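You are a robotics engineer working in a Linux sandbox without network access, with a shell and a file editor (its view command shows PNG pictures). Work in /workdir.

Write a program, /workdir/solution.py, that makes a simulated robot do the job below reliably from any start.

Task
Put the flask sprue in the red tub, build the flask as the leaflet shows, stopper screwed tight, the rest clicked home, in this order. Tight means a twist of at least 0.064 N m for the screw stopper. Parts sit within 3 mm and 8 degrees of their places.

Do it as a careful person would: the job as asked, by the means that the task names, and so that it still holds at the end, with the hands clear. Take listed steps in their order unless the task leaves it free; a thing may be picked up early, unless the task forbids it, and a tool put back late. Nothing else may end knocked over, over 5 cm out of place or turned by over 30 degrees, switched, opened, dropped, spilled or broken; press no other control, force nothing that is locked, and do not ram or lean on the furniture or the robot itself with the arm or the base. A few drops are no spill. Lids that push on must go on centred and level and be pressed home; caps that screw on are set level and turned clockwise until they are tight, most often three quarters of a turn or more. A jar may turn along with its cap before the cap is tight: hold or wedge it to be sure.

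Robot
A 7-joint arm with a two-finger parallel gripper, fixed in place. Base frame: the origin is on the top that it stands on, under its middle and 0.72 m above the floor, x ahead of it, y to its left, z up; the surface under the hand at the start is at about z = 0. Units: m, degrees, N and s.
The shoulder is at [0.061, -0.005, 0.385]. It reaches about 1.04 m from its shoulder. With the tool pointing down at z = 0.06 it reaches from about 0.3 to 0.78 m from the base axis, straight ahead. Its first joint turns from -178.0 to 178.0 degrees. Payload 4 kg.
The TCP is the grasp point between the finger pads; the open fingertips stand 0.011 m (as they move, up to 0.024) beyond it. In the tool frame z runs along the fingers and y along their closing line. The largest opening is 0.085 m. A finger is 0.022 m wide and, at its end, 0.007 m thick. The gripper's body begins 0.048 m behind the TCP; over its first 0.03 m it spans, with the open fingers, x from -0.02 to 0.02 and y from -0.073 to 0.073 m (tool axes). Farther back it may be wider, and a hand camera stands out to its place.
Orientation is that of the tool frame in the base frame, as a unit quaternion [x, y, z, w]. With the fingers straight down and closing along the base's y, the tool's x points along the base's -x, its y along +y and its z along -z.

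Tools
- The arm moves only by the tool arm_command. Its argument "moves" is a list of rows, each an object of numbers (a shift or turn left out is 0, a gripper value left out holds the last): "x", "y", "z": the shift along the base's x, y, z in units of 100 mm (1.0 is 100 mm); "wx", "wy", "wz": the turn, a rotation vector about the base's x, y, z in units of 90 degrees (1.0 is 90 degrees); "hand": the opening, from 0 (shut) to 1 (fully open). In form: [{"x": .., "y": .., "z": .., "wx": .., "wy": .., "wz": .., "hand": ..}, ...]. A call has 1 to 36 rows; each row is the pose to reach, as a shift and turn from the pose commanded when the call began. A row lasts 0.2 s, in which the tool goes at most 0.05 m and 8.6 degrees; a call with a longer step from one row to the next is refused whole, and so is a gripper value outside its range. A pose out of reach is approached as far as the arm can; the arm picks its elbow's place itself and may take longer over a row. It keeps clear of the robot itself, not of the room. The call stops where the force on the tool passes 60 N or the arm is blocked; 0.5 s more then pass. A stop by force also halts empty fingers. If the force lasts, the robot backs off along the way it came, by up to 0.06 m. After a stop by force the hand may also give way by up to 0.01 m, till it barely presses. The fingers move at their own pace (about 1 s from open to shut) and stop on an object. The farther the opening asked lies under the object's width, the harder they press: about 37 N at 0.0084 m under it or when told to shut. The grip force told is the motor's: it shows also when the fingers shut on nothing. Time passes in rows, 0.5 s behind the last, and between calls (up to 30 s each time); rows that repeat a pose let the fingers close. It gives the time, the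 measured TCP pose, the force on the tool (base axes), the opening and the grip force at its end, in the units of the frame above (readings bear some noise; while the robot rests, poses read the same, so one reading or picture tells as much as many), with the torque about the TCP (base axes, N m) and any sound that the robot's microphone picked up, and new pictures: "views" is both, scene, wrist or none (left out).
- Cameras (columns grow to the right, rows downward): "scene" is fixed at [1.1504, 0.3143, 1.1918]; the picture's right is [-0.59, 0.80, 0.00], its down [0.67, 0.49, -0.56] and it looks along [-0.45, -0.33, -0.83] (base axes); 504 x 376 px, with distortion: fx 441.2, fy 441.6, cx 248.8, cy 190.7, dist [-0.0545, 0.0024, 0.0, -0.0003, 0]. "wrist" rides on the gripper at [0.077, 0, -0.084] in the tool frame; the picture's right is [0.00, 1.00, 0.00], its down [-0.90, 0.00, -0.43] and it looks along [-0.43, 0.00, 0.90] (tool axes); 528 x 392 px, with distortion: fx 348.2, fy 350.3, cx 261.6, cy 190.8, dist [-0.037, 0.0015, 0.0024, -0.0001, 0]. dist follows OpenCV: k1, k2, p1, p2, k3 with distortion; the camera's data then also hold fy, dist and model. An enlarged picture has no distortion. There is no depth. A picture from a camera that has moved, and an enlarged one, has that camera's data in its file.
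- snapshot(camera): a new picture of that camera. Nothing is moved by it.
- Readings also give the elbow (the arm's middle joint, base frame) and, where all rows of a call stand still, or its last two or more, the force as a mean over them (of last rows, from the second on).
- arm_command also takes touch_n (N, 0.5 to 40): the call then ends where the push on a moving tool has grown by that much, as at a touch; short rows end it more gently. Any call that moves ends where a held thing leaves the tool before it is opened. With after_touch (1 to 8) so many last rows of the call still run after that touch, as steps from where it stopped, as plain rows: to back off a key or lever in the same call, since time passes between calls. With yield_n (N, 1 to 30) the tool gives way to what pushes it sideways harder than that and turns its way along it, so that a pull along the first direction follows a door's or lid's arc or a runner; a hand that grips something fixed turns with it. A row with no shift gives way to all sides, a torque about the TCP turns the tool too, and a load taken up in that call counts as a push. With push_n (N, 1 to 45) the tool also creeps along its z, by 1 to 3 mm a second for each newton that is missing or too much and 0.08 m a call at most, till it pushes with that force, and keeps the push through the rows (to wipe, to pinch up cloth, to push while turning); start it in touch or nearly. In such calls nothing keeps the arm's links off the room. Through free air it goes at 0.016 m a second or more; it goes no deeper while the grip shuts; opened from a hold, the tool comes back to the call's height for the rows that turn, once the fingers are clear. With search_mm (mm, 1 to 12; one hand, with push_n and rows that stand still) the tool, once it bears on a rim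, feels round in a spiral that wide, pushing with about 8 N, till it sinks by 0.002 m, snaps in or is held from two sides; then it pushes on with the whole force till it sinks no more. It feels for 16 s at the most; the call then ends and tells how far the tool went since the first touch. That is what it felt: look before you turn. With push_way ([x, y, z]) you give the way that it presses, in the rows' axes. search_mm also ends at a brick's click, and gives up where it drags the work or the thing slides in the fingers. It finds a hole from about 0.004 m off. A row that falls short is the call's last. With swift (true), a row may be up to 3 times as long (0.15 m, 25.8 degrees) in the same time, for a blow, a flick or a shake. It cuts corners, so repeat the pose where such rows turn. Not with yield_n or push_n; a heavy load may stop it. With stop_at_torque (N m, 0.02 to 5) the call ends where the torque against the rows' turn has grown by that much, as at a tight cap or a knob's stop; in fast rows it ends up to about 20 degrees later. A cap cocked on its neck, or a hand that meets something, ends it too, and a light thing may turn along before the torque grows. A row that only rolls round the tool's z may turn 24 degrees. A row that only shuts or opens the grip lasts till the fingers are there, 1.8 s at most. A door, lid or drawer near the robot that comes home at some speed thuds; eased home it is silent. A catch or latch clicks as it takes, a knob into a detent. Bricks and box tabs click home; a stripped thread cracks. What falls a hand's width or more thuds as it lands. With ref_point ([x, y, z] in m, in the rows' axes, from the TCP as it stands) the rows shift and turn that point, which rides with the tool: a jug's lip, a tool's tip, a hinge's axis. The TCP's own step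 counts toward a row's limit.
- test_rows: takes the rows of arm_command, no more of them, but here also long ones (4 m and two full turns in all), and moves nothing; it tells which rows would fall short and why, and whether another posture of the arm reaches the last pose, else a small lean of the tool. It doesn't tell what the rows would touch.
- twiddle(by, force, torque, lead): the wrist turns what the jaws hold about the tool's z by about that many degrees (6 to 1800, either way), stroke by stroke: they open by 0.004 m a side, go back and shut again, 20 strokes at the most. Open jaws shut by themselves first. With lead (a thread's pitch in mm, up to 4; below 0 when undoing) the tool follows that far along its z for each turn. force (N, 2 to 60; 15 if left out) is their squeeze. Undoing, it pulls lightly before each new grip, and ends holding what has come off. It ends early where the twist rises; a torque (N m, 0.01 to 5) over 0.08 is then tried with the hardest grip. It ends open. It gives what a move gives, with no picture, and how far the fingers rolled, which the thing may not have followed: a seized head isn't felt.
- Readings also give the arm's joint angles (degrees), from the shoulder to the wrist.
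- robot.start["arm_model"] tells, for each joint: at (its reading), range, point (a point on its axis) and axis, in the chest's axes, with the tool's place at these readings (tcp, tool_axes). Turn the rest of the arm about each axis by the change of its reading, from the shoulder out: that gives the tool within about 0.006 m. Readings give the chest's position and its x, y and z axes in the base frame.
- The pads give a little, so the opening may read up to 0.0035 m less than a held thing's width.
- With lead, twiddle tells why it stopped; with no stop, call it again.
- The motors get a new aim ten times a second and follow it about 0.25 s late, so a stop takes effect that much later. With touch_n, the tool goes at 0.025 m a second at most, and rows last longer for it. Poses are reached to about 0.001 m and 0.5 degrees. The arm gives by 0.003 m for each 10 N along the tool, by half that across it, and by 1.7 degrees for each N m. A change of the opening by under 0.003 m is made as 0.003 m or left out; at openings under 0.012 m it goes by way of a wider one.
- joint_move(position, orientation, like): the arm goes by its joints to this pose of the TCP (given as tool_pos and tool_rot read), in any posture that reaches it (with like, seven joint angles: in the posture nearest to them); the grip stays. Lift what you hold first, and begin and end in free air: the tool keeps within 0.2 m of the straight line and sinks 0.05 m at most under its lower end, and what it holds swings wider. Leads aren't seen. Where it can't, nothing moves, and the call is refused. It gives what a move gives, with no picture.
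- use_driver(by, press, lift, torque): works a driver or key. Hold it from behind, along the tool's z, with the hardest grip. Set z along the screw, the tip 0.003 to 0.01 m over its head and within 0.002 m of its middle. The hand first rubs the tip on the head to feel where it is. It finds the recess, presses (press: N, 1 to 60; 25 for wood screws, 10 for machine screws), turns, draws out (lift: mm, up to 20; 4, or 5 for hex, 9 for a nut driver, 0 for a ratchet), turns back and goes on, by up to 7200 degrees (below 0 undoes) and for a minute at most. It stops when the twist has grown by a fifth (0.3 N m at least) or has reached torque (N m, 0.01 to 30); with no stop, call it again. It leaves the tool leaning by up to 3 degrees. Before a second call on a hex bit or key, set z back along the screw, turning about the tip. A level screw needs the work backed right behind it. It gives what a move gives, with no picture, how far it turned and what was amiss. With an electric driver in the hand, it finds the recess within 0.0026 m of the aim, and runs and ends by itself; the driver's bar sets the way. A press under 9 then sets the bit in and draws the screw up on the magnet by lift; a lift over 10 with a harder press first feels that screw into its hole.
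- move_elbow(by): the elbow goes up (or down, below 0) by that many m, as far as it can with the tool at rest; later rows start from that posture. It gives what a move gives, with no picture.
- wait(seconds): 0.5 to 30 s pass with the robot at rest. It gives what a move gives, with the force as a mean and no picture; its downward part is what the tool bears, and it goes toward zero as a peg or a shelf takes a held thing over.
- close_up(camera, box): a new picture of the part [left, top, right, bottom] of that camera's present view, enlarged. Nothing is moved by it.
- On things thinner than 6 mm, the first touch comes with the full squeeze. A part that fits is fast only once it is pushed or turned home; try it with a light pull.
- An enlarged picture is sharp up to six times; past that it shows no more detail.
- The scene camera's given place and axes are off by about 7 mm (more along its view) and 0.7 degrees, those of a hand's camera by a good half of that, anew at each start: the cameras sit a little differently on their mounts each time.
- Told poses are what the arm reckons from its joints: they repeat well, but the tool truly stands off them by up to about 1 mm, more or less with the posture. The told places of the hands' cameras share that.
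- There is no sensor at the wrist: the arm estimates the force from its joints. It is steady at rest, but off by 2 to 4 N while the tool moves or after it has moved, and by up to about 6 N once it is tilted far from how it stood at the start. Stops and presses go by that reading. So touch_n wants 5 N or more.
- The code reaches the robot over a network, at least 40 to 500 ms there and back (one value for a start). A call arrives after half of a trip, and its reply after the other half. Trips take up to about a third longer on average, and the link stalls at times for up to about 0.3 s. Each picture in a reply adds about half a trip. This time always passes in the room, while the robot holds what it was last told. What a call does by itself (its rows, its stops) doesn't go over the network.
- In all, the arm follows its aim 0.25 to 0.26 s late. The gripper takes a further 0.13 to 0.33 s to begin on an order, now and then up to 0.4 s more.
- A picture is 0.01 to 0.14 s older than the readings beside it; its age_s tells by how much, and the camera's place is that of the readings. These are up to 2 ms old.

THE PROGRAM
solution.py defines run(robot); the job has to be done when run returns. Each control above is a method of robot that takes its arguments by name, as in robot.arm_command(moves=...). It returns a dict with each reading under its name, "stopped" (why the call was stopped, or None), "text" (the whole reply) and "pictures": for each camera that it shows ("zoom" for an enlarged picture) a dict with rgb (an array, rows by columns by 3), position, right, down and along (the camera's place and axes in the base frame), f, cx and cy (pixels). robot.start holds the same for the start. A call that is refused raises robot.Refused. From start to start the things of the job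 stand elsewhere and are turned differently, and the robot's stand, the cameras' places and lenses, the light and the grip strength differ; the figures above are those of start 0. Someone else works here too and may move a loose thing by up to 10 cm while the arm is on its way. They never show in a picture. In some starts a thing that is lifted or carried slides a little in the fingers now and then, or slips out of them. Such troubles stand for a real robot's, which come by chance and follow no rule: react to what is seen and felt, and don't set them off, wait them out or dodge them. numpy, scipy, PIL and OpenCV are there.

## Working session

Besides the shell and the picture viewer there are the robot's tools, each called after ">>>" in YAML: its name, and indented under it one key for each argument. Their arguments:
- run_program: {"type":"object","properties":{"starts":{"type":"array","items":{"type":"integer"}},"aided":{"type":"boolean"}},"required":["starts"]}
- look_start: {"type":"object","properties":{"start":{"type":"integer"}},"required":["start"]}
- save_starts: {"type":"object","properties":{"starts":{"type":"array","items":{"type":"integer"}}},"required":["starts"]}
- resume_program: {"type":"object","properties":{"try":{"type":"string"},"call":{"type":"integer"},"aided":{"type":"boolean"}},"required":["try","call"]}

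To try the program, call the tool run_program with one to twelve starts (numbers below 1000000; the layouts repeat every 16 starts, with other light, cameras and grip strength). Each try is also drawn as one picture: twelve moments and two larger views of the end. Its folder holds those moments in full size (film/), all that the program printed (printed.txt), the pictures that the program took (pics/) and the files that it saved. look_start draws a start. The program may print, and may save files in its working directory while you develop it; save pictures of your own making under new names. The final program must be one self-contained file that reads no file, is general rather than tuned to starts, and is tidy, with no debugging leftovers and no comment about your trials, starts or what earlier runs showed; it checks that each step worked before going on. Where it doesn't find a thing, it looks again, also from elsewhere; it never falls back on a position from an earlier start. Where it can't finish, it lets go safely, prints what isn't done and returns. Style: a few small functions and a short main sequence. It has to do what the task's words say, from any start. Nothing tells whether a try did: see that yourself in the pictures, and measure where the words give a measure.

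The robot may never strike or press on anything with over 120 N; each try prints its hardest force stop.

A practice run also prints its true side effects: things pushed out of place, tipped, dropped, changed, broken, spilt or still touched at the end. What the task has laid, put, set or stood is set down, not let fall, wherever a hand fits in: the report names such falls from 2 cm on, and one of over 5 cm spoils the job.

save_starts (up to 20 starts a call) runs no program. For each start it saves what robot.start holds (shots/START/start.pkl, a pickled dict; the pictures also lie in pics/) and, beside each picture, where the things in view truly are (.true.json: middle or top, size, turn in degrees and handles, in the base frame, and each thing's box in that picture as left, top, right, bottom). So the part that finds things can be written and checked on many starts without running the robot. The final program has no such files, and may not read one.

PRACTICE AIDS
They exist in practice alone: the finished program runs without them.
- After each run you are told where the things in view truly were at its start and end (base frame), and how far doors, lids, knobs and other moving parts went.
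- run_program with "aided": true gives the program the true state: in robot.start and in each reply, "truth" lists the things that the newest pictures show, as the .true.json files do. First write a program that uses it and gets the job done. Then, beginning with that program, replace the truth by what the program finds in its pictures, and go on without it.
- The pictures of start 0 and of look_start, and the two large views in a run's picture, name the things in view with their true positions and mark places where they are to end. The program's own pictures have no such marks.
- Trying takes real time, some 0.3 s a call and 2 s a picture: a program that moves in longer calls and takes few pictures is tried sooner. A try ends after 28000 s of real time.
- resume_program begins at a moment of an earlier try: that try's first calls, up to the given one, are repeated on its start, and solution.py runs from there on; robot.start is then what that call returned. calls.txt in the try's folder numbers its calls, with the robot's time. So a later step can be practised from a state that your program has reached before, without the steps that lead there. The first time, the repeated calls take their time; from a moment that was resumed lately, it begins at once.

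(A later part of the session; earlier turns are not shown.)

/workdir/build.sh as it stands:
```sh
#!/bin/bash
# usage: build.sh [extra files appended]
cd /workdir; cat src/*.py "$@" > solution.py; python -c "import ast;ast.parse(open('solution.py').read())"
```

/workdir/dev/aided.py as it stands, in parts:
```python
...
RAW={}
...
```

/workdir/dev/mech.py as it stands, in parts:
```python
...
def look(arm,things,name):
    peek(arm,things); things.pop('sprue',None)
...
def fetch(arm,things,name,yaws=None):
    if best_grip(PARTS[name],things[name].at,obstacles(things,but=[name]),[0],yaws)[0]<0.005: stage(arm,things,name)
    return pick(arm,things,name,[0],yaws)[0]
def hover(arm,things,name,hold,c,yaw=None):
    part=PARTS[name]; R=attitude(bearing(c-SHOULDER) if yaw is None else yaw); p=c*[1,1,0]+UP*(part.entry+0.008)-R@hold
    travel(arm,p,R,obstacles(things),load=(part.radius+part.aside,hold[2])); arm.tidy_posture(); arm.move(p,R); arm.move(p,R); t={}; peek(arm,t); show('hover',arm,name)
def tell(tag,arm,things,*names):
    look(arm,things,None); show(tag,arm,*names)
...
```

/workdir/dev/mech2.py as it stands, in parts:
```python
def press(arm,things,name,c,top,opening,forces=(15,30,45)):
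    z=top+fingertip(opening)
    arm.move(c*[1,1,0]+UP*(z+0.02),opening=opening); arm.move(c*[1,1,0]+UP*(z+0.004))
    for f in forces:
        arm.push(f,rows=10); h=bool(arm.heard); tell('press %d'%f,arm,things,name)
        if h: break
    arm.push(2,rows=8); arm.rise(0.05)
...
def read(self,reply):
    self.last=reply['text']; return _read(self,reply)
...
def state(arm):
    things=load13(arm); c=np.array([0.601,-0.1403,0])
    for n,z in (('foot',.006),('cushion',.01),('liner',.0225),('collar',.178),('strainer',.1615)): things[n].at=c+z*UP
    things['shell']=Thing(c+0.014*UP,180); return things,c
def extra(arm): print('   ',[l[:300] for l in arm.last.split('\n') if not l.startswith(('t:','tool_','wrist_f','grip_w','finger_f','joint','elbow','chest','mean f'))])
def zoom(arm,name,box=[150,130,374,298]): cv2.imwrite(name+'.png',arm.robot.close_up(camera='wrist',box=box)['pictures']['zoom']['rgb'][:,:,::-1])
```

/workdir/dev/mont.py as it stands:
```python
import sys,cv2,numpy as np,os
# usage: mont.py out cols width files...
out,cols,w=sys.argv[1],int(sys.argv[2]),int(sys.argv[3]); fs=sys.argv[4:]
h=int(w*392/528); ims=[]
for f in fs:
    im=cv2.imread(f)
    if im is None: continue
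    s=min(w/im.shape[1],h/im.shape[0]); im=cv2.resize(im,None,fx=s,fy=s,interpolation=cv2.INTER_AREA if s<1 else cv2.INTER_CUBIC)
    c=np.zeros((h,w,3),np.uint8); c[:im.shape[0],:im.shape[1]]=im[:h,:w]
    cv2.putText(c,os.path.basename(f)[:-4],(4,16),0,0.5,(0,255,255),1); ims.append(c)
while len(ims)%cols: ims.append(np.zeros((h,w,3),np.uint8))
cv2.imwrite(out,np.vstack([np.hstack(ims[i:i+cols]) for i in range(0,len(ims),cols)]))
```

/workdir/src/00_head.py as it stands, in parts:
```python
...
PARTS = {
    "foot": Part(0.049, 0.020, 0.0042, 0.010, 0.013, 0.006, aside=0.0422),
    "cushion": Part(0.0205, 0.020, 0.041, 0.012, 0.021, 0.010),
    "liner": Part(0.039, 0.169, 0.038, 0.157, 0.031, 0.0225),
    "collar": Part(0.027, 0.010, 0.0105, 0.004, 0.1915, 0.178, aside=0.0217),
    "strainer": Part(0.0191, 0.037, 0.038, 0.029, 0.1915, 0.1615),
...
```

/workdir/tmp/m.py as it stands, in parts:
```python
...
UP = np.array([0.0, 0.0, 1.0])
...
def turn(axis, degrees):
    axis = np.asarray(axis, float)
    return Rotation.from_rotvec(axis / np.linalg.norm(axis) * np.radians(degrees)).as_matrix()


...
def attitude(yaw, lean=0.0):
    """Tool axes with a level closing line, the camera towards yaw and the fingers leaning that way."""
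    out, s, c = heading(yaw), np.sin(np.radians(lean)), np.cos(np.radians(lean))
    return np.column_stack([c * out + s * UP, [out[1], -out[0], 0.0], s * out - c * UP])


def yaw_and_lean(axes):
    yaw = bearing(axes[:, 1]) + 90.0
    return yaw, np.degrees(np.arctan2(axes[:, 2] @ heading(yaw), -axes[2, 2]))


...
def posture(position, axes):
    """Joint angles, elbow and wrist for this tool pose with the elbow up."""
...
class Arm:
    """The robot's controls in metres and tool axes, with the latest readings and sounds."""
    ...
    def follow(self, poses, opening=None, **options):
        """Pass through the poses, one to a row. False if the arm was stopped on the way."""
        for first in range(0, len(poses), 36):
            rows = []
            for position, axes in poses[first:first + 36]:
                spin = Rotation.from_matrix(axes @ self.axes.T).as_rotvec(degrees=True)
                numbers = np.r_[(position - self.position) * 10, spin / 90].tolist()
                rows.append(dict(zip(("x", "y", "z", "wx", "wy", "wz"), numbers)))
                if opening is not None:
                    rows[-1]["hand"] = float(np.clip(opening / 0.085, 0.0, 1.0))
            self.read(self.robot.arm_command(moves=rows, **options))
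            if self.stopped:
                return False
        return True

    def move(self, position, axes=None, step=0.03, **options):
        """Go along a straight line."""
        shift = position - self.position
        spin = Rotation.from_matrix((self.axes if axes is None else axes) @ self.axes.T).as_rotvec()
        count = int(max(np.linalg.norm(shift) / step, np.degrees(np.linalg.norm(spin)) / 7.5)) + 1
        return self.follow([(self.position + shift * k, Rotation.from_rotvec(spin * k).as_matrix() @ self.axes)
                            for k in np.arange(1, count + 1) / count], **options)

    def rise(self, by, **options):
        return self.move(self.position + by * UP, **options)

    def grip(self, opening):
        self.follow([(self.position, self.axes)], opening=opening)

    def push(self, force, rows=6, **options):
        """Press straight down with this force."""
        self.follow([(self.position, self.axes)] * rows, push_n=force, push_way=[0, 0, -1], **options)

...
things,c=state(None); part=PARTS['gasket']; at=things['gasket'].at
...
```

```bash
cd /workdir
cat > tmp/r.py <<'E'
def tz(arm,n=10):
    v=[arm.robot.wait(seconds=0.5)['torque'][2] for _ in range(n)]; return round(np.mean(v),3),round(np.std(v),3)
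def yaws(): return [RAW[n]['yaw'] for n in ('stopper','shell') if n in RAW]
def roll(arm,deg,**kw):
    R=arm.axes; arm.follow([(arm.position,turn(-UP,deg*k/5)@R) for k in range(1,6)],**kw)
def run(robot):
    arm=Arm(robot); things,c=state(arm); look(arm,things,0); print(yaws(),tz(arm))
    arm.move(np.array([0.600,-0.1405,0.2365]),attitude(60)); arm.grip(0.03); print('grip',tz(arm))
    for P,steps in ((0,(40,30,15,10,10,10)),(10,(5,5,10,10)),(25,(5,5,10,10)),(42,(5,10,10))):
        if P: arm.push(P); print('push',P,tz(arm))
        for d in steps:
            roll(arm,d,**(dict(push_n=P,push_way=[0,0,-1]) if P else {})); look(arm,things,0); print(P,d,'tool',round(yaw_and_lean(arm.axes)[0],1),yaws(),tz(arm),arm.force.tolist(),arm.position[2],arm.heard)
E
./build.sh dev/aided.py dev/mech.py dev/start13.py dev/mech2.py tmp/r.py
```

```text
(no output)
```

>>> resume_program:
  try: "runs/025_start13"
  call: 280
  aided: true

```text
start 13: the program ran to its end; ended at 980 s after 260 calls; force stops 0; side effects: fl shell is still touched; fl stopper is still touched; picture: runs/026_start13/film.png
truly, at the start (base frame, m): flask sprue middle [0.402, -0.177, 0.216], turned 165.0 degrees; flask foot middle [0.594, 0.056, 0.01], turned 74.0 degrees; liner cushion middle [0.466, -0.024, 0.01], turned 95.0 degrees; steel liner middle [0.905, -0.339, 0.085], turned 174.0 degrees; rubber collar middle [0.771, -0.139, 0.005], turned -66.0 degrees; tea strainer middle [0.943, -0.014, 0.019], turned 125.0 degrees; inner cup middle [0.303, 0.047, 0.015], turned -159.0 degrees; small flask shell middle [0.385, -0.173, 0.098], turned 165.0 degrees; neck gasket middle [0.524, -0.219, 0.004], turned 52.0 degrees; screw stopper middle [0.691, -0.058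, 0.013], turned -33.0 degrees; pouring button middle [0.546, -0.057, 0.008], turned -121.0 degrees; flask cup middle [0.362, -0.041, 0.026], turned -175.0 degrees
truly, at the end (base frame, m): flask sprue middle [0.238, -0.2, 0.036], turned 141.0 degrees; flask foot middle [0.6, -0.139, 0.016], turned 54.0 degrees; inner cup middle [0.303, 0.047, 0.015], turned -159.0 degrees; small flask shell middle [0.582, -0.138, 0.112], turned 179.0 degrees; neck gasket middle [0.6, -0.137, 0.203], turned 75.0 degrees; screw stopper middle [0.6, -0.137, 0.213], turned 27.0 degrees; pouring button middle [0.546, -0.057, 0.008], turned -121.0 degrees; flask cup middle [0.362, -0.041, 0.026], turned -175.0 degrees; leaflet middle [0.588, -0.375, 0.133], turned -178.0 degrees; red tub middle [0.231, -0.195, 0.023], turned 180.0 degrees
[30.0, 179.0] (np.float64(0.111), np.float64(0.003))
grip (np.float64(0.09), np.float64(0.006))
0 40 tool 122.5 [30.0, 178.0] (np.float64(0.095), np.float64(0.005)) [1.1, 0.0, 0.1] 0.2349 []
0 30 tool 122.5 [30.0, 178.0] (np.float64(0.117), np.float64(0.005)) [2.1, -0.3, 0.2] 0.2348 []
0 15 tool 122.5 [30.0, 178.0] (np.float64(0.121), np.float64(0.003)) [1.6, -0.2, -0.5] 0.2349 []
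0 10 tool 122.5 [30.0, 178.0] (np.float64(0.16), np.float64(0.004)) [3.2, -1.7, 0.6] 0.235 []
0 10 tool 122.5 [30.0, 179.0] (np.float64(0.045), np.float64(0.005)) [3.3, -2.1, 3.2] 0.2352 []
0 10 tool 122.4 [30.0, 179.0] (np.float64(0.093), np.float64(0.005)) [3.6, -2.0, 5.2] 0.2355 []
push 10 (np.float64(0.096), np.float64(0.005))
10 5 tool 122.4 [29.0, 179.0] (np.float64(0.041), np.float64(0.007)) [4.6, -3.2, 11.6] 0.2356 []
10 5 tool 122.4 [29.0, 179.0] (np.float64(0.038), np.float64(0.004)) [4.1, -3.1, 11.3] 0.2356 []
10 10 tool 122.4 [29.0, 179.0] (np.float64(0.033), np.float64(0.006)) [4.1, -3.2, 11.4] 0.2356 []
10 10 tool 122.4 [29.0, 179.0] (np.float64(0.036), np.float64(0.005)) [4.1, -3.2, 11.5] 0.2356 []
push 25 (np.float64(0.109), np.float64(0.007))
25 5 tool 122.1 [28.0, 179.0] (np.float64(0.034), np.float64(0.067)) [4.8, -5.2, 24.3] 0.2315 []
25 5 tool 122.1 [28.0, 179.0] (np.float64(0.01), np.float64(0.069)) [3.0, -4.1, 24.8] 0.2316 []
25 10 tool 122.1 [28.0, 179.0] (np.float64(0.051), np.float64(0.058)) [5.0, -3.8, 25.0] 0.2315 []
25 10 tool 122.1 [28.0, 179.0] (np.float64(0.062), np.float64(0.063)) [3.7, -3.2, 23.4] 0.2315 []
push 42 (np.float64(0.067), np.float64(0.008))
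42 5 tool 122.1 [28.0, 179.0] (np.float64(0.086), np.float64(0.007)) [7.4, -4.0, 42.2] 0.2313 []
42 10 tool 122.1 [27.0, 179.0] (np.float64(0.092), np.float64(0.007)) [6.1, -3.8, 41.6] 0.2313 []
42 10 tool 122.1 [27.0, 179.0] (np.float64(0.094), np.float64(0.007)) [6.1, -3.8, 41.7] 0.2313 []
```

```bash
cd /workdir; cat > tmp/r.py <<'E'
def run(robot):
    arm=Arm(robot); things,c=state(arm); print(arm.last)
    arm.move(arm.position,attitude(60)); print(arm.last)
    arm.move(arm.position,attitude(140)); print(arm.last)
E
./build.sh dev/aided.py dev/mech.py dev/start13.py dev/mech2.py tmp/r.py
```

```text
(no output)
```

>>> resume_program:
  try: "runs/025_start13"
  call: 279
  aided: true

```text
start 13: the program ran to its end; ended at 641 s after 2 calls; force stops 0; side effects: none; picture: runs/027_start13/film.png
truly, at the start (base frame, m): flask sprue middle [0.402, -0.177, 0.216], turned 165.0 degrees; flask foot middle [0.594, 0.056, 0.01], turned 74.0 degrees; liner cushion middle [0.466, -0.024, 0.01], turned 95.0 degrees; steel liner middle [0.905, -0.339, 0.085], turned 174.0 degrees; rubber collar middle [0.771, -0.139, 0.005], turned -66.0 degrees; tea strainer middle [0.943, -0.014, 0.019], turned 125.0 degrees; inner cup middle [0.303, 0.047, 0.015], turned -159.0 degrees; small flask shell middle [0.385, -0.173, 0.098], turned 165.0 degrees; neck gasket middle [0.524, -0.219, 0.004], turned 52.0 degrees; screw stopper middle [0.691, -0.058, 0.013], turned -33.0 degrees; pouring button middle [0.546, -0.057, 0.008], turned -121.0 degrees; flask cup middle [0.362, -0.041, 0.026], turned -175.0 degrees
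truly, at the end (base frame, m): flask sprue middle [0.238, -0.2, 0.036], turned 141.0 degrees; flask foot middle [0.6, -0.14, 0.016], turned 53.0 degrees; inner cup middle [0.303, 0.047, 0.015], turned -159.0 degrees; small flask shell middle [0.582, -0.139, 0.112], turned 179.0 degrees; neck gasket middle [0.6, -0.14, 0.203], turned 74.0 degrees; screw stopper middle [0.6, -0.14, 0.213], turned 30.0 degrees; pouring button middle [0.546, -0.057, 0.008], turned -121.0 degrees; flask cup middle [0.362, -0.041, 0.026], turned -175.0 degrees; leaflet middle [0.588, -0.375, 0.133], turned -178.0 degrees; red tub middle [0.231, -0.195, 0.023], turned 180.0 degrees
t: 635.9
tool_pos: [0.5985, -0.14, 0.2339]
tool_rot: [-0.129, 0.992, -0.01, 0.007]
wrist_force: [1.7, 0.9, -0.3]
mean force: [1.72, 0.83, -0.37]
torque: [-0.09, 0.24, 0.11]
grip_width: 0.0608
finger_force: 0.1
joint angles: [7.3, 45.5, 40.1, 79.9, -30.2, 64.1, -128.4]
elbow: [0.3621, 0.0319, 0.677]
chest position: [0.0001, -0.0001, 0.3849]
chest axes: [[1.0, 0.0, 0.0], [0.0, 1.0, 0.0], [0.0, 0.0, 1.0]]
fingers rolled: 90.0
strokes: 2
t: 639.4
tool_pos: [0.5981, -0.1398, 0.2328]
tool_rot: [0.484, 0.875, -0.005, 0.006]
wrist_force: [1.0, 0.0, 0.2]
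torque: [-0.02, 0.13, 0.0]
grip_width: 0.0608
finger_force: 0.0
joint angles: [18.6, 84.8, 114.2, 79.6, -88.9, 113.8, -175.5]
elbow: [0.462, 0.12, 0.4171]
out of reach, approached as far as the arm can: row 11 (row 11: joint 7 at its end (1 is at the shoulder); short by 0.0 m and 10.0 degrees)
joints allow a turn about the tool's z of: [0.0, -350.0]
chest position: [0.0001, -0.0001, 0.3849]
chest axes: [[1.0, 0.0, 0.0], [0.0, 1.0, 0.0], [0.0, 0.0, 1.0]]
t: 640.9
tool_pos: [0.598, -0.1394, 0.2339]
tool_rot: [0.34, 0.941, -0.001, -0.001]
wrist_force: [1.4, 0.4, -0.6]
torque: [0.07, 0.2, 0.05]
grip_width: 0.0608
finger_force: 0.0
joint angles: [19.9, 77.8, 103.2, 78.8, -80.1, 105.2, -158.1]
elbow: [0.4518, 0.1282, 0.4678]
joints allow a turn about the tool's z of: [10.0, -360.0]
chest position: [0.0001, -0.0001, 0.3849]
chest axes: [[1.0, 0.0, 0.0], [0.0, 1.0, 0.0], [0.0, 0.0, 1.0]]
```

```bash
cd /workdir
cat > tmp/r.py <<'E'
def tz(arm,n=2):
    v=[arm.robot.wait(seconds=0.5)['torque'][2] for _ in range(n)]; return round(float(np.mean(v)),3)
def yaws(): return [RAW[n]['yaw'] for n in ('stopper','shell') if n in RAW]
def roll(arm,deg,**kw):
    R=arm.axes; arm.follow([(arm.position,turn(-UP,deg*k/5)@R) for k in range(1,6)],**kw)
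def jump(arm,p,R): arm.read(arm.robot.joint_move(position=p.tolist(),orientation=Rotation.from_matrix(R).as_quat().tolist(),like=posture(p,R)[0].tolist()))
def run(robot):
    arm=Arm(robot); things,c=state(arm); arm.rise(0.08); jump(arm,np.array([0.600,-0.1405,0.31]),attitude(80))
    arm.move(np.array([0.600,-0.1405,0.2365]),attitude(80)); arm.move(np.array([0.600,-0.1405,0.2365]),attitude(80)); arm.grip(0.0); print('grip',tz(arm))
    for P,steps in ((0,(30,20,15,10,10,10,10)),(10,(5,5,10)),(20,(5,5,10,10))):
        if P: arm.push(P); print('push',P,tz(arm))
        for d in steps:
            roll(arm,d,**(dict(push_n=P,push_way=[0,0,-1]) if P else {})); t=re.search('torque: (.*)',arm.last).group(1); look(arm,things,0); print(P,d,'tool',round(yaw_and_lean(arm.axes)[0],1),yaws(),t,tz(arm),arm.force.tolist(),arm.position[2],arm.heard,arm.joints[2])
E
./build.sh dev/aided.py dev/mech.py dev/start13.py dev/mech2.py tmp/r.py
```

```text
(no output)
```

>>> resume_program:
  try: "runs/025_start13"
  call: 279
  aided: true

```text
start 13: the program ran to its end; ended at 740 s after 69 calls; force stops 0; side effects: fl stopper is still touched; picture: runs/028_start13/film.png
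truly, at the start (base frame, m): flask sprue middle [0.402, -0.177, 0.216], turned 165.0 degrees; flask foot middle [0.594, 0.056, 0.01], turned 74.0 degrees; liner cushion middle [0.466, -0.024, 0.01], turned 95.0 degrees; steel liner middle [0.905, -0.339, 0.085], turned 174.0 degrees; rubber collar middle [0.771, -0.139, 0.005], turned -66.0 degrees; tea strainer middle [0.943, -0.014, 0.019], turned 125.0 degrees; inner cup middle [0.303, 0.047, 0.015], turned -159.0 degrees; small flask shell middle [0.385, -0.173, 0.098], turned 165.0 degrees; neck gasket middle [0.524, -0.219, 0.004], turned 52.0 degrees; screw stopper middle [0.691, -0.058, 0.013], turned -33.0 degrees; pouring button middle [0.546, -0.057, 0.008], turned -121.0 degrees; flask cup middle [0.362, -0.041, 0.026], turned -175.0 degrees
truly, at the end (base frame, m): flask sprue middle [0.238, -0.2, 0.036], turned 141.0 degrees; flask foot middle [0.601, -0.14, 0.016], turned -5.0 degrees; inner cup middle [0.303, 0.047, 0.015], turned -159.0 degrees; small flask shell middle [0.592, -0.125, 0.112], turned 120.0 degrees; neck gasket middle [0.602, -0.14, 0.203], turned 16.0 degrees; screw stopper middle [0.602, -0.14, 0.213], turned -117.0 degrees; pouring button middle [0.546, -0.057, 0.008], turned -121.0 degrees; flask cup middle [0.362, -0.041, 0.026], turned -175.0 degrees; leaflet middle [0.588, -0.375, 0.133], turned -178.0 degrees; red tub middle [0.231, -0.195, 0.023], turned 180.0 degrees
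grip 0.025
0 30 tool 50.1 [0.0, 178.0] [-0.1, 0.28, 0.15] 0.125 [0.5, 1.1, 2.6] 0.2376 [] 6.4
0 20 tool 29.8 [-20.0, 178.0] [0.11, 0.13, 0.1] 0.1 [0.6, 0.0, -0.6] 0.2374 [] 11.3
0 15 tool 14.9 [-35.0, 177.0] [0.05, 0.08, 0.08] 0.11 [0.3, 0.3, -0.6] 0.2371 [] 16.7
0 10 tool 5.2 [-45.0, 177.0] [0.14, 0.28, -0.01] -0.035 [1.3, -0.1, 0.5] 0.237 [] 19.0
0 10 tool -4.8 [-55.0, 176.0] [-0.03, 0.12, 0.13] 0.08 [0.4, 1.5, -0.2] 0.237 [] 21.3
0 10 tool -15.1 [-65.0, 166.0] [0.14, 0.51, 0.17] 0.12 [2.4, 0.3, -0.8] 0.2369 [] 23.7
0 10 tool -24.8 [-74.0, 156.0] [0.06, 0.27, 0.18] 0.135 [1.1, 0.1, -0.5] 0.237 [] 26.0
push 10 0.115
10 5 tool -29.8 [-77.0, 156.0] [-0.01, 0.29, 0.25] 0.19 [-1.2, 2.5, 9.7] 0.2366 [] 27.0
10 5 tool -34.6 [-81.0, 156.0] [-0.01, 0.26, 0.16] 0.115 [-1.9, 1.3, 10.1] 0.2367 [] 28.2
10 10 tool -44.3 [-90.0, 148.0] [-0.13, 0.3, 0.43] 0.295 [-1.9, 2.9, 10.2] 0.2368 [] 30.4
push 20 0.245
20 5 tool -48.7 [-92.0, 145.0] [0.09, 0.32, 0.64] 0.47 [-3.7, 1.3, 19.8] 0.2358 [] 31.3
20 5 tool -54.3 [-98.0, 140.0] [-0.04, 0.26, 0.59] 0.415 [-3.1, 2.9, 19.3] 0.2355 [] 32.6
20 10 tool -63.8 [-107.0, 131.0] [-0.04, 0.5, 0.76] 0.505 [-2.7, 3.3, 21.3] 0.2353 [] 34.7
20 10 tool -74.0 [-117.0, 121.0] [0.24, 0.33, 0.47] 0.285 [-3.0, 2.3, 18.6] 0.2353 [] 37.2
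```

```bash
cd /workdir; tail -1 runs/028_start13/calls.txt
cat > tmp/r.py <<'E'
def run(robot):
    arm=Arm(robot); things,c=state(arm); arm.push(2,rows=8); arm.grip(0.052); arm.rise(0.06); look(arm,things,0); print([RAW[n]['yaw'] for n in ('stopper','shell')]); c=np.array([0.6015,-0.14,0]); things['gasket'].at=c+0.2*UP
    zoom(arm,'s0',[180,90,344,213])
    for name,op,forces in (('spring',0,(6,15,30)),('button',0,(6,12,20,30)),('inner cup',0,(6,12,20,30)),('cup',0,(6,12,20,30))):
        hold=fetch(arm,things,name); hover(arm,things,name,hold,c); zoom(arm,name[:3]+'0')
        arm.push(6,rows=3,search_mm=3); extra(arm); tell('push',arm,things,name)
        arm.push(2,rows=5); arm.grip(min(0.085,PARTS[name].width+0.01)); arm.rise(0.04); tell('let go',arm,things,name); zoom(arm,name[:3]+'1',[150,90,374,258])
        t=things[name].at; press(arm,things,name,t,t[2]+PARTS[name].height,op,forces); tell('after',arm,things,name)
E
./build.sh dev/aided.py dev/mech.py dev/start13.py dev/mech2.py tmp/r.py
```

```text
348 739.6 s wait
```

>>> resume_program:
  try: "runs/028_start13"
  call: 348
  aided: true

```text
start 13: the program ran to its end; ended at 1081 s after 179 calls; force stops 0; side effects: none; picture: runs/029_start13/film.png
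truly, at the start (base frame, m): flask sprue middle [0.402, -0.177, 0.216], turned 165.0 degrees; flask foot middle [0.594, 0.056, 0.01], turned 74.0 degrees; liner cushion middle [0.466, -0.024, 0.01], turned 95.0 degrees; steel liner middle [0.905, -0.339, 0.085], turned 174.0 degrees; rubber collar middle [0.771, -0.139, 0.005], turned -66.0 degrees; tea strainer middle [0.943, -0.014, 0.019], turned 125.0 degrees; inner cup middle [0.303, 0.047, 0.015], turned -159.0 degrees; small flask shell middle [0.385, -0.173, 0.098], turned 165.0 degrees; neck gasket middle [0.524, -0.219, 0.004], turned 52.0 degrees; screw stopper middle [0.691, -0.058, 0.013], turned -33.0 degrees; pouring button middle [0.546, -0.057, 0.008], turned -121.0 degrees; flask cup middle [0.362, -0.041, 0.026], turned -175.0 degrees
truly, at the end (base frame, m): flask sprue middle [0.238, -0.2, 0.036], turned 141.0 degrees; flask foot middle [0.601, -0.14, 0.016], turned -6.0 degrees; small flask shell middle [0.592, -0.125, 0.112], turned 120.0 degrees; flask cup middle [0.602, -0.139, 0.227], turned 178.0 degrees; leaflet middle [0.588, -0.375, 0.133], turned -178.0 degrees
-0.1396, 0.3211] F [1.4, -0.6, -1.3] w 0.0   ('button', [0.6, -0.14, 0.239], 180)
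picked -19/-10 [0.3032, 0.0459, 0.075] F [1.7, 1.0, -2.3] w 0.0498   ('inner cup', [0.302, 0.046, 0.055], 0)
staged [0.6999, 0.0602, 0.0946] F [2.4, 0.1, -0.6] w 0.0619   ('inner cup', [0.7, 0.061, 0.015], 0)
picked 5/0 [0.6988, 0.0605, 0.0741] F [2.0, -0.6, -1.3] w 0.0498   ('inner cup', [0.699, 0.061, 0.055], 0)
hover [0.6013, -0.1395, 0.2745] F [1.0, -0.6, 0.4] w 0.0498   ('inner cup', [0.601, -0.14, 0.255], 1)
    ['torque: [0.04, 0.38, 0.06]', 'the tool went since the first touch: [0.0008, -0.0011, 0.0001]']
push [0.6016, -0.1409, 0.2528] F [0.7, 2.6, 5.3] w 0.0498   ('inner cup', [0.602, -0.141, 0.234], 0)
let go [0.6007, -0.1417, 0.2923] F [1.1, 0.6, -1.9] w 0.06   ('inner cup', [0.601, -0.141, 0.234], 0)
press 6 [0.6009, -0.1408, 0.2727] F [1.6, 1.0, 5.2] w 0.0   ('inner cup', [0.601, -0.141, 0.234], 0)
press 12 [0.6018, -0.1407, 0.2723] F [-0.3, 1.8, 12.5] w 0.0   ('inner cup', [0.602, -0.141, 0.234], 1)
press 20 [0.6023, -0.1401, 0.272] F [-1.8, 2.1, 19.6] w 0.0   ('inner cup', [0.602, -0.141, 0.234], 0)
press 30 [0.6027, -0.1403, 0.2717] F [-4.3, 3.2, 30.3] w 0.0   ('inner cup', [0.603, -0.141, 0.233], 0)
after [0.6007, -0.1411, 0.3212] F [2.6, -1.0, -1.3] w 0.0   ('inner cup', [0.601, -0.141, 0.234], 0)
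picked -7/0 [0.361, -0.0414, 0.0661] F [1.6, -0.4, -3.2] w 0.0692   ('cup', [0.362, -0.041, 0.065], 0)
hover [0.6002, -0.1402, 0.2754] F [1.0, -0.5, -1.3] w 0.0692   ('cup', [0.601, -0.14, 0.275], 0)
    ['torque: [0.01, 0.23, 0.09]', 'the tool went since the first touch: [0.0005, 0.0019, -0.0054]', 'stopped in row 3: it sank and bears again, or is held from two sides; the commanded pose is now the measured one']
push [0.6005, -0.1384, 0.227] F [0.0, 0.3, -0.5] w 0.0692  stopped in row 3: it sank and bears again, or is held from two sides; the commanded pose i ('cup', [0.602, -0.138, 0.227], 0)
let go [0.6003, -0.138, 0.2658] F [2.0, 0.0, -1.5] w 0.079   ('cup', [0.602, -0.139, 0.227], 0)
press 6 [0.6023, -0.1391, 0.2767] F [-0.3, 0.2, 5.6] w 0.0   ('cup', [0.602, -0.139, 0.227], 0)
press 12 [0.6024, -0.1392, 0.2766] F [-0.7, 0.3, 12.8] w 0.0   ('cup', [0.602, -0.139, 0.227], 0)
press 20 [0.6029, -0.1392, 0.2764] F [-2.5, 0.7, 19.7] w 0.0   ('cup', [0.603, -0.139, 0.226], 0)
press 30 [0.6035, -0.1396, 0.2762] F [-5.3, 1.2, 30.1] w 0.0   ('cup', [0.603, -0.139, 0.226], 1)
after [0.6017, -0.1385, 0.3259] F [0.9, -0.6, -1.4] w 0.0   ('cup', [0.602, -0.139, 0.227], 0)
```

```bash
cd /workdir; A=runs/029_start13; head -30 $A/printed.txt | cut -c1-190; python dev/mont.py tmp/a.png 5 310 $A/s0.png $A/spr0.png $A/spr1.png $A/but0.png $A/but1.png $A/inn0.png $A/inn1.png $A/cup0.png $A/cup1.png
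```

```text
[-118.0, 120.0]
picked -29/-30 [0.1778, -0.0326, 0.0787] F [1.4, -0.8, -1.9] w 0.0129   ('spring', [0.172, -0.029, 0.05], 1)
staged [0.7, 0.0655, 0.0993] F [1.9, -0.2, -0.7] w 0.0247   ('spring', [0.699, 0.059, 0.01], 0)
picked 5/0 [0.6985, 0.059, 0.0765] F [0.5, -0.5, -0.9] w 0.0129   ('spring', [0.699, 0.059, 0.05], 0)
hover [0.6013, -0.1388, 0.2664] F [1.2, -0.1, -0.8] w 0.0129   ('spring', [0.602, -0.139, 0.24], 1)
    ['torque: [0.03, 0.38, 0.11]', 'the tool went since the first touch: [-0.0021, -0.0006, 0.0]']
push [0.5989, -0.1394, 0.2495] F [2.6, -0.7, 5.2] w 0.0129   ('spring', [0.599, -0.14, 0.223], 1)
let go [0.5976, -0.1377, 0.2875] F [1.4, 0.0, -1.9] w 0.0228   ('spring', [0.601, -0.14, 0.221], 0)
press 6 [0.6011, -0.1404, 0.2544] F [1.5, 1.0, 5.4] w 0.0   ('spring', [0.601, -0.14, 0.221], 0)
press 15 [0.6015, -0.1403, 0.2543] F [-0.5, 1.2, 14.8] w 0.0   ('spring', [0.601, -0.14, 0.22], 0)
press 30 [0.6023, -0.1409, 0.254] F [-4.4, 3.3, 31.3] w 0.0   ('spring', [0.602, -0.141, 0.22], 0)
after [0.6007, -0.1404, 0.3032] F [2.1, -0.3, -1.4] w 0.0   ('spring', [0.601, -0.14, 0.221], 0)
picked -66/60 [0.5389, -0.0414, 0.0673] F [1.3, -0.9, 0.4] w 0.0217   ('button', [0.546, -0.057, 0.047], 0)
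staged [0.684, 0.0584, 0.1088] F [1.4, -1.3, -1.5] w 0.0338   ('button', [0.676, 0.024, 0.008], 180)
picked 2/0 [0.6761, 0.0243, 0.073] F [1.8, 0.3, -1.7] w 0.0217   ('button', [0.676, 0.025, 0.048], 180)
hover [0.6013, -0.1413, 0.269] F [0.8, -0.7, -0.6] w 0.0217   ('button', [0.602, -0.141, 0.245], 180)
    ['torque: [0.01, 0.12, 0.0]', 'the tool went since the first touch: [-0.0014, 0.0, -0.0017]']
push [0.6007, -0.1413, 0.2609] F [1.2, 0.6, 5.9] w 0.0213   ('button', [0.601, -0.141, 0.238], 179)
let go [0.5984, -0.1407, 0.3011] F [1.6, 0.6, -1.6] w 0.0315   ('button', [0.599, -0.14, 0.239], 180)
press 6 [0.5998, -0.14, 0.2703] F [0.6, -0.3, 4.9] w 0.0   ('button', [0.599, -0.141, 0.238], 180)
press 12 [0.6003, -0.1403, 0.2701] F [-0.1, 0.1, 12.6] w 0.0   ('button', [0.6, -0.141, 0.238], 180)
press 20 [0.6012, -0.1402, 0.2701] F [-1.2, 0.0, 19.8] w 0.0   ('button', [0.601, -0.141, 0.238], 180)
press 30 [0.6023, -0.1399, 0.2698] F [-3.1, 0.8, 30.2] w 0.0   ('button', [0.602, -0.141, 0.238], 180)
after [0.599, -0.1396, 0.3211] F [1.4, -0.6, -1.3] w 0.0   ('button', [0.6, -0.14, 0.239], 180)
picked -19/-10 [0.3032, 0.0459, 0.075] F [1.7, 1.0, -2.3] w 0.0498   ('inner cup', [0.302, 0.046, 0.055], 0)
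staged [0.6999, 0.0602, 0.0946] F [2.4, 0.1, -0.6] w 0.0619   ('inner cup', [0.7, 0.061, 0.015], 0)
picked 5/0 [0.6988, 0.0605, 0.0741] F [2.0, -0.6, -1.3] w 0.0498   ('inner cup', [0.699, 0.061, 0.055], 0)
hover [0.6013, -0.1395, 0.2745] F [1.0, -0.6, 0.4] w 0.0498   ('inner cup', [0.601, -0.14, 0.255], 1)
    ['torque: [0.04, 0.38, 0.06]', 'the tool went since the first touch: [0.0008, -0.0011, 0.0001]']
push [0.6016, -0.1409, 0.2528] F [0.7, 2.6, 5.3] w 0.0498   ('inner cup', [0.602, -0.141, 0.234], 0)
```

View /workdir/tmp/a.png

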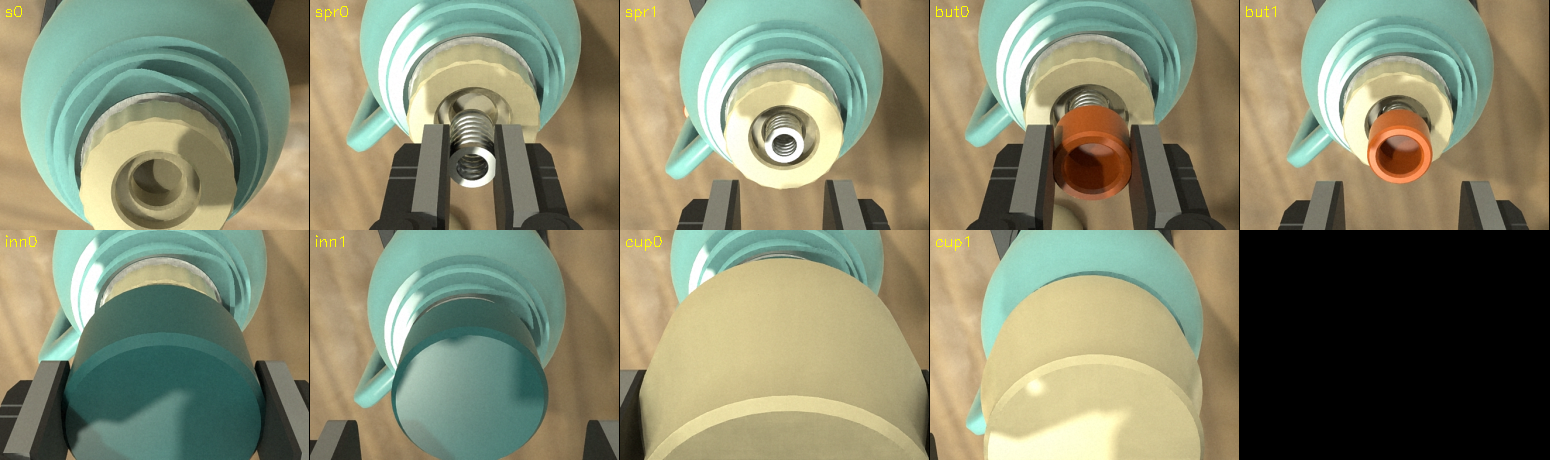

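```bash
cd /workdir; A=runs/029_start13; awk '$1>395 && $1<430' $A/calls.txt | tr '\n' ';' | sed 's/arm_command/a/g'; ls $A/pics | grep png | tr '\n' ' '
```

```text
396 830.8 s a;397 832.0 s a;398 832.4 s snapshot;399 838.1 s a;400 843.8 s joint_move;401 844.2 s snapshot;402 845.7 s a;403 847.1 s a;404 848.2 s a;405 850.2 s a;406 852.6 s a;407 853.0 s snapshot;408 858.9 s a;409 860.0 s a;410 862.4 s a;411 863.8 s a;412 865.2 s a;413 865.6 s snapshot;414 869.3 s a;415 873.7 s joint_move;416 874.0 s snapshot;417 875.4 s a;418 876.9 s a;419 877.9 s a;420 880.2 s a;421 881.8 s a;422 882.2 s snapshot;423 886.0 s a;424 887.0 s a;425 888.1 s a;426 888.5 s snapshot;427 889.0 s close_up;428 907.2 s a;429 907.6 s snapshot;413_wrist.png 414_zoom.png 416_wrist.png 422_wrist.png 428_wrist.png 430_wrist.png 437_wrist.png 441_wrist.png 442_zoom.png 444_wrist.png 448_wrist.png 449_zoom.png 453_wrist.png 456_wrist.png 458_wrist.png 461_wrist.png 464_wrist.png 470_wrist.png 476_wrist.png 480_wrist.png 486_wrist.png 490_wrist.png 491_zoom.png 493_wrist.png 497_wrist.png 498_zoom.png 503_wrist.png 505_wrist.png 507_wrist.png 509_wrist.png 512_wrist.png 514_wrist.png 520_wrist.png 526_wrist.png 528_wrist.png 535_wrist.png 539_wrist.png 540_zoom.png 542_wrist.png 546_wrist.png 547_zoom.png 551_wrist.png 553_wrist.png 555_wrist.png 558_wrist.png 561_wrist.png 563_wrist.png 569_wrist.png 573_wrist.png 574_zoom.png 576_wrist.png 580_wrist.png 581_zoom.png 585_wrist.png 587_wrist.png 589_wrist.png 592_wrist.png 595_wrist.png 
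```

```bash
cd /workdir; cat > tmp/r.py <<'E'
def run(robot):
    arm=Arm(robot); things,c=state(arm); things['gasket'].at=c+0.2*UP
    tell('start',arm,things,'button'); zoom(arm,'a0')
    arm.rise(-0.012,step=0.002,touch_n=5); tell('down',arm,things,'button'); zoom(arm,'a1'); arm.grip(0.034); tell('open',arm,things,'button'); zoom(arm,'a2')
    for i in range(3): arm.rise(0.008); tell('up',arm,things,'button'); zoom(arm,'b%d'%i)
E
./build.sh dev/aided.py dev/mech.py dev/start13.py dev/mech2.py tmp/r.py
```

```text
(no output)
```

>>> resume_program:
  try: "runs/029_start13"
  call: 409
  aided: true

```text
start 13: the program ran to its end; ended at 874 s after 17 calls; force stops 0; side effects: none; picture: runs/030_start13/film.png
truly, at the start (base frame, m): flask sprue middle [0.402, -0.177, 0.216], turned 165.0 degrees; flask foot middle [0.594, 0.056, 0.01], turned 74.0 degrees; liner cushion middle [0.466, -0.024, 0.01], turned 95.0 degrees; steel liner middle [0.905, -0.339, 0.085], turned 174.0 degrees; rubber collar middle [0.771, -0.139, 0.005], turned -66.0 degrees; tea strainer middle [0.943, -0.014, 0.019], turned 125.0 degrees; inner cup middle [0.303, 0.047, 0.015], turned -159.0 degrees; small flask shell middle [0.385, -0.173, 0.098], turned 165.0 degrees; neck gasket middle [0.524, -0.219, 0.004], turned 52.0 degrees; screw stopper middle [0.691, -0.058, 0.013], turned -33.0 degrees; pouring button middle [0.546, -0.057, 0.008], turned -121.0 degrees; flask cup middle [0.362, -0.041, 0.026], turned -175.0 degrees
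truly, at the end (base frame, m): flask sprue middle [0.238, -0.2, 0.036], turned 141.0 degrees; flask foot middle [0.601, -0.14, 0.016], turned -5.0 degrees; stopper spring middle [0.6, -0.14, 0.221], turned 121.0 degrees; inner cup middle [0.303, 0.047, 0.015], turned -159.0 degrees; small flask shell middle [0.592, -0.125, 0.112], turned 120.0 degrees; screw stopper middle [0.601, -0.14, 0.213], turned -117.0 degrees; pouring button middle [0.672, 0.019, 0.008], turned -20.0 degrees; flask cup middle [0.362, -0.041, 0.026], turned -175.0 degrees; leaflet middle [0.588, -0.375, 0.133], turned -178.0 degrees
start [0.6833, 0.0581, 0.059] F [0.0, 0.9, -0.7] w 0.0217   ('button', [0.7, 0.059, 0.039], 1)
down [0.6839, 0.0585, 0.0497] F [0.1, -0.7, 0.1] w 0.0217   ('button', [0.7, 0.06, 0.029], 1)
open [0.6836, 0.0588, 0.0493] F [0.0, -0.9, 0.1] w 0.0338   ('button', [0.672, 0.019, 0.008], 180)
up [0.6837, 0.0579, 0.0576] F [1.2, 0.0, -1.6] w 0.0338   ('button', [0.672, 0.019, 0.008], 180)
up [0.6846, 0.0586, 0.0648] F [0.6, 0.2, -1.1] w 0.0338   ('button', [0.672, 0.019, 0.008], 180)
up [0.6839, 0.0589, 0.0728] F [0.4, 0.1, -1.5] w 0.0338   ('button', [0.672, 0.019, 0.008], 180)
```

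```bash
cd /workdir; cat > tmp/r.py <<'E'
def run(robot):
    arm=Arm(robot); print(arm.last); arm.rise(-0.024); print(arm.last)
E
./build.sh dev/aided.py dev/mech.py dev/start13.py dev/mech2.py tmp/r.py
```

```text
(no output)
```

>>> resume_program:
  try: "runs/029_start13"
  call: 408
  aided: true

```text
start 13: the program ran to its end; ended at 859 s after 1 calls; force stops 0; side effects: fl button is still touched; picture: runs/031_start13/film.png
truly, at the start (base frame, m): flask sprue middle [0.402, -0.177, 0.216], turned 165.0 degrees; flask foot middle [0.594, 0.056, 0.01], turned 74.0 degrees; liner cushion middle [0.466, -0.024, 0.01], turned 95.0 degrees; steel liner middle [0.905, -0.339, 0.085], turned 174.0 degrees; rubber collar middle [0.771, -0.139, 0.005], turned -66.0 degrees; tea strainer middle [0.943, -0.014, 0.019], turned 125.0 degrees; inner cup middle [0.303, 0.047, 0.015], turned -159.0 degrees; small flask shell middle [0.385, -0.173, 0.098], turned 165.0 degrees; neck gasket middle [0.524, -0.219, 0.004], turned 52.0 degrees; screw stopper middle [0.691, -0.058, 0.013], turned -33.0 degrees; pouring button middle [0.546, -0.057, 0.008], turned -121.0 degrees; flask cup middle [0.362, -0.041, 0.026], turned -175.0 degrees
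truly, at the end (base frame, m): flask sprue middle [0.238, -0.2, 0.036], turned 141.0 degrees; flask foot middle [0.601, -0.14, 0.016], turned -5.0 degrees; stopper spring middle [0.6, -0.14, 0.221], turned 121.0 degrees; inner cup middle [0.303, 0.047, 0.015], turned -159.0 degrees; small flask shell middle [0.592, -0.125, 0.112], turned 120.0 degrees; screw stopper middle [0.601, -0.14, 0.213], turned -117.0 degrees; pouring button middle [0.7, 0.06, 0.037], turned -49.0 degrees; flask cup middle [0.362, -0.041, 0.026], turned -175.0 degrees; leaflet middle [0.588, -0.375, 0.133], turned -178.0 degrees
t: 857.7
tool_pos: [0.6834, 0.0579, 0.0597]
tool_rot: [0.868, 0.038, 0.495, -0.022]
wrist_force: [0.1, -1.3, -0.4]
torque: [0.15, 0.0, -0.12]
grip_width: 0.0217
finger_force: 19.6
joint angles: [-36.3, 97.1, -59.5, 115.3, 175.2, 70.3, -106.7]
elbow: [0.3921, -0.2541, 0.3391]
joints allow a turn about the tool's z of: [100.0, -280.0]
chest position: [0.0001, -0.0001, 0.3849]
chest axes: [[1.0, 0.0, 0.0], [0.0, 1.0, 0.0], [0.0, 0.0, 1.0]]
t: 858.8
tool_pos: [0.6833, 0.0583, 0.0571]
tool_rot: [0.868, 0.038, 0.495, -0.022]
wrist_force: [0.0, -0.7, 0.1]
torque: [0.14, 0.12, -0.12]
grip_width: 0.0217
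finger_force: 19.6
joint angles: [-35.7, 96.4, -58.3, 115.1, 175.6, 70.1, -108.2]
elbow: [0.395, -0.251, 0.3429]
out of reach, approached as far as the arm can: row 1 (row 1: joint 5 at its end (1 is at the shoulder); short by 0.022 m and 0.0 degrees)
joints allow a turn about the tool's z of: [100.0, -300.0]
chest position: [0.0001, -0.0001, 0.3849]
chest axes: [[1.0, 0.0, 0.0], [0.0, 1.0, 0.0], [0.0, 0.0, 1.0]]
```

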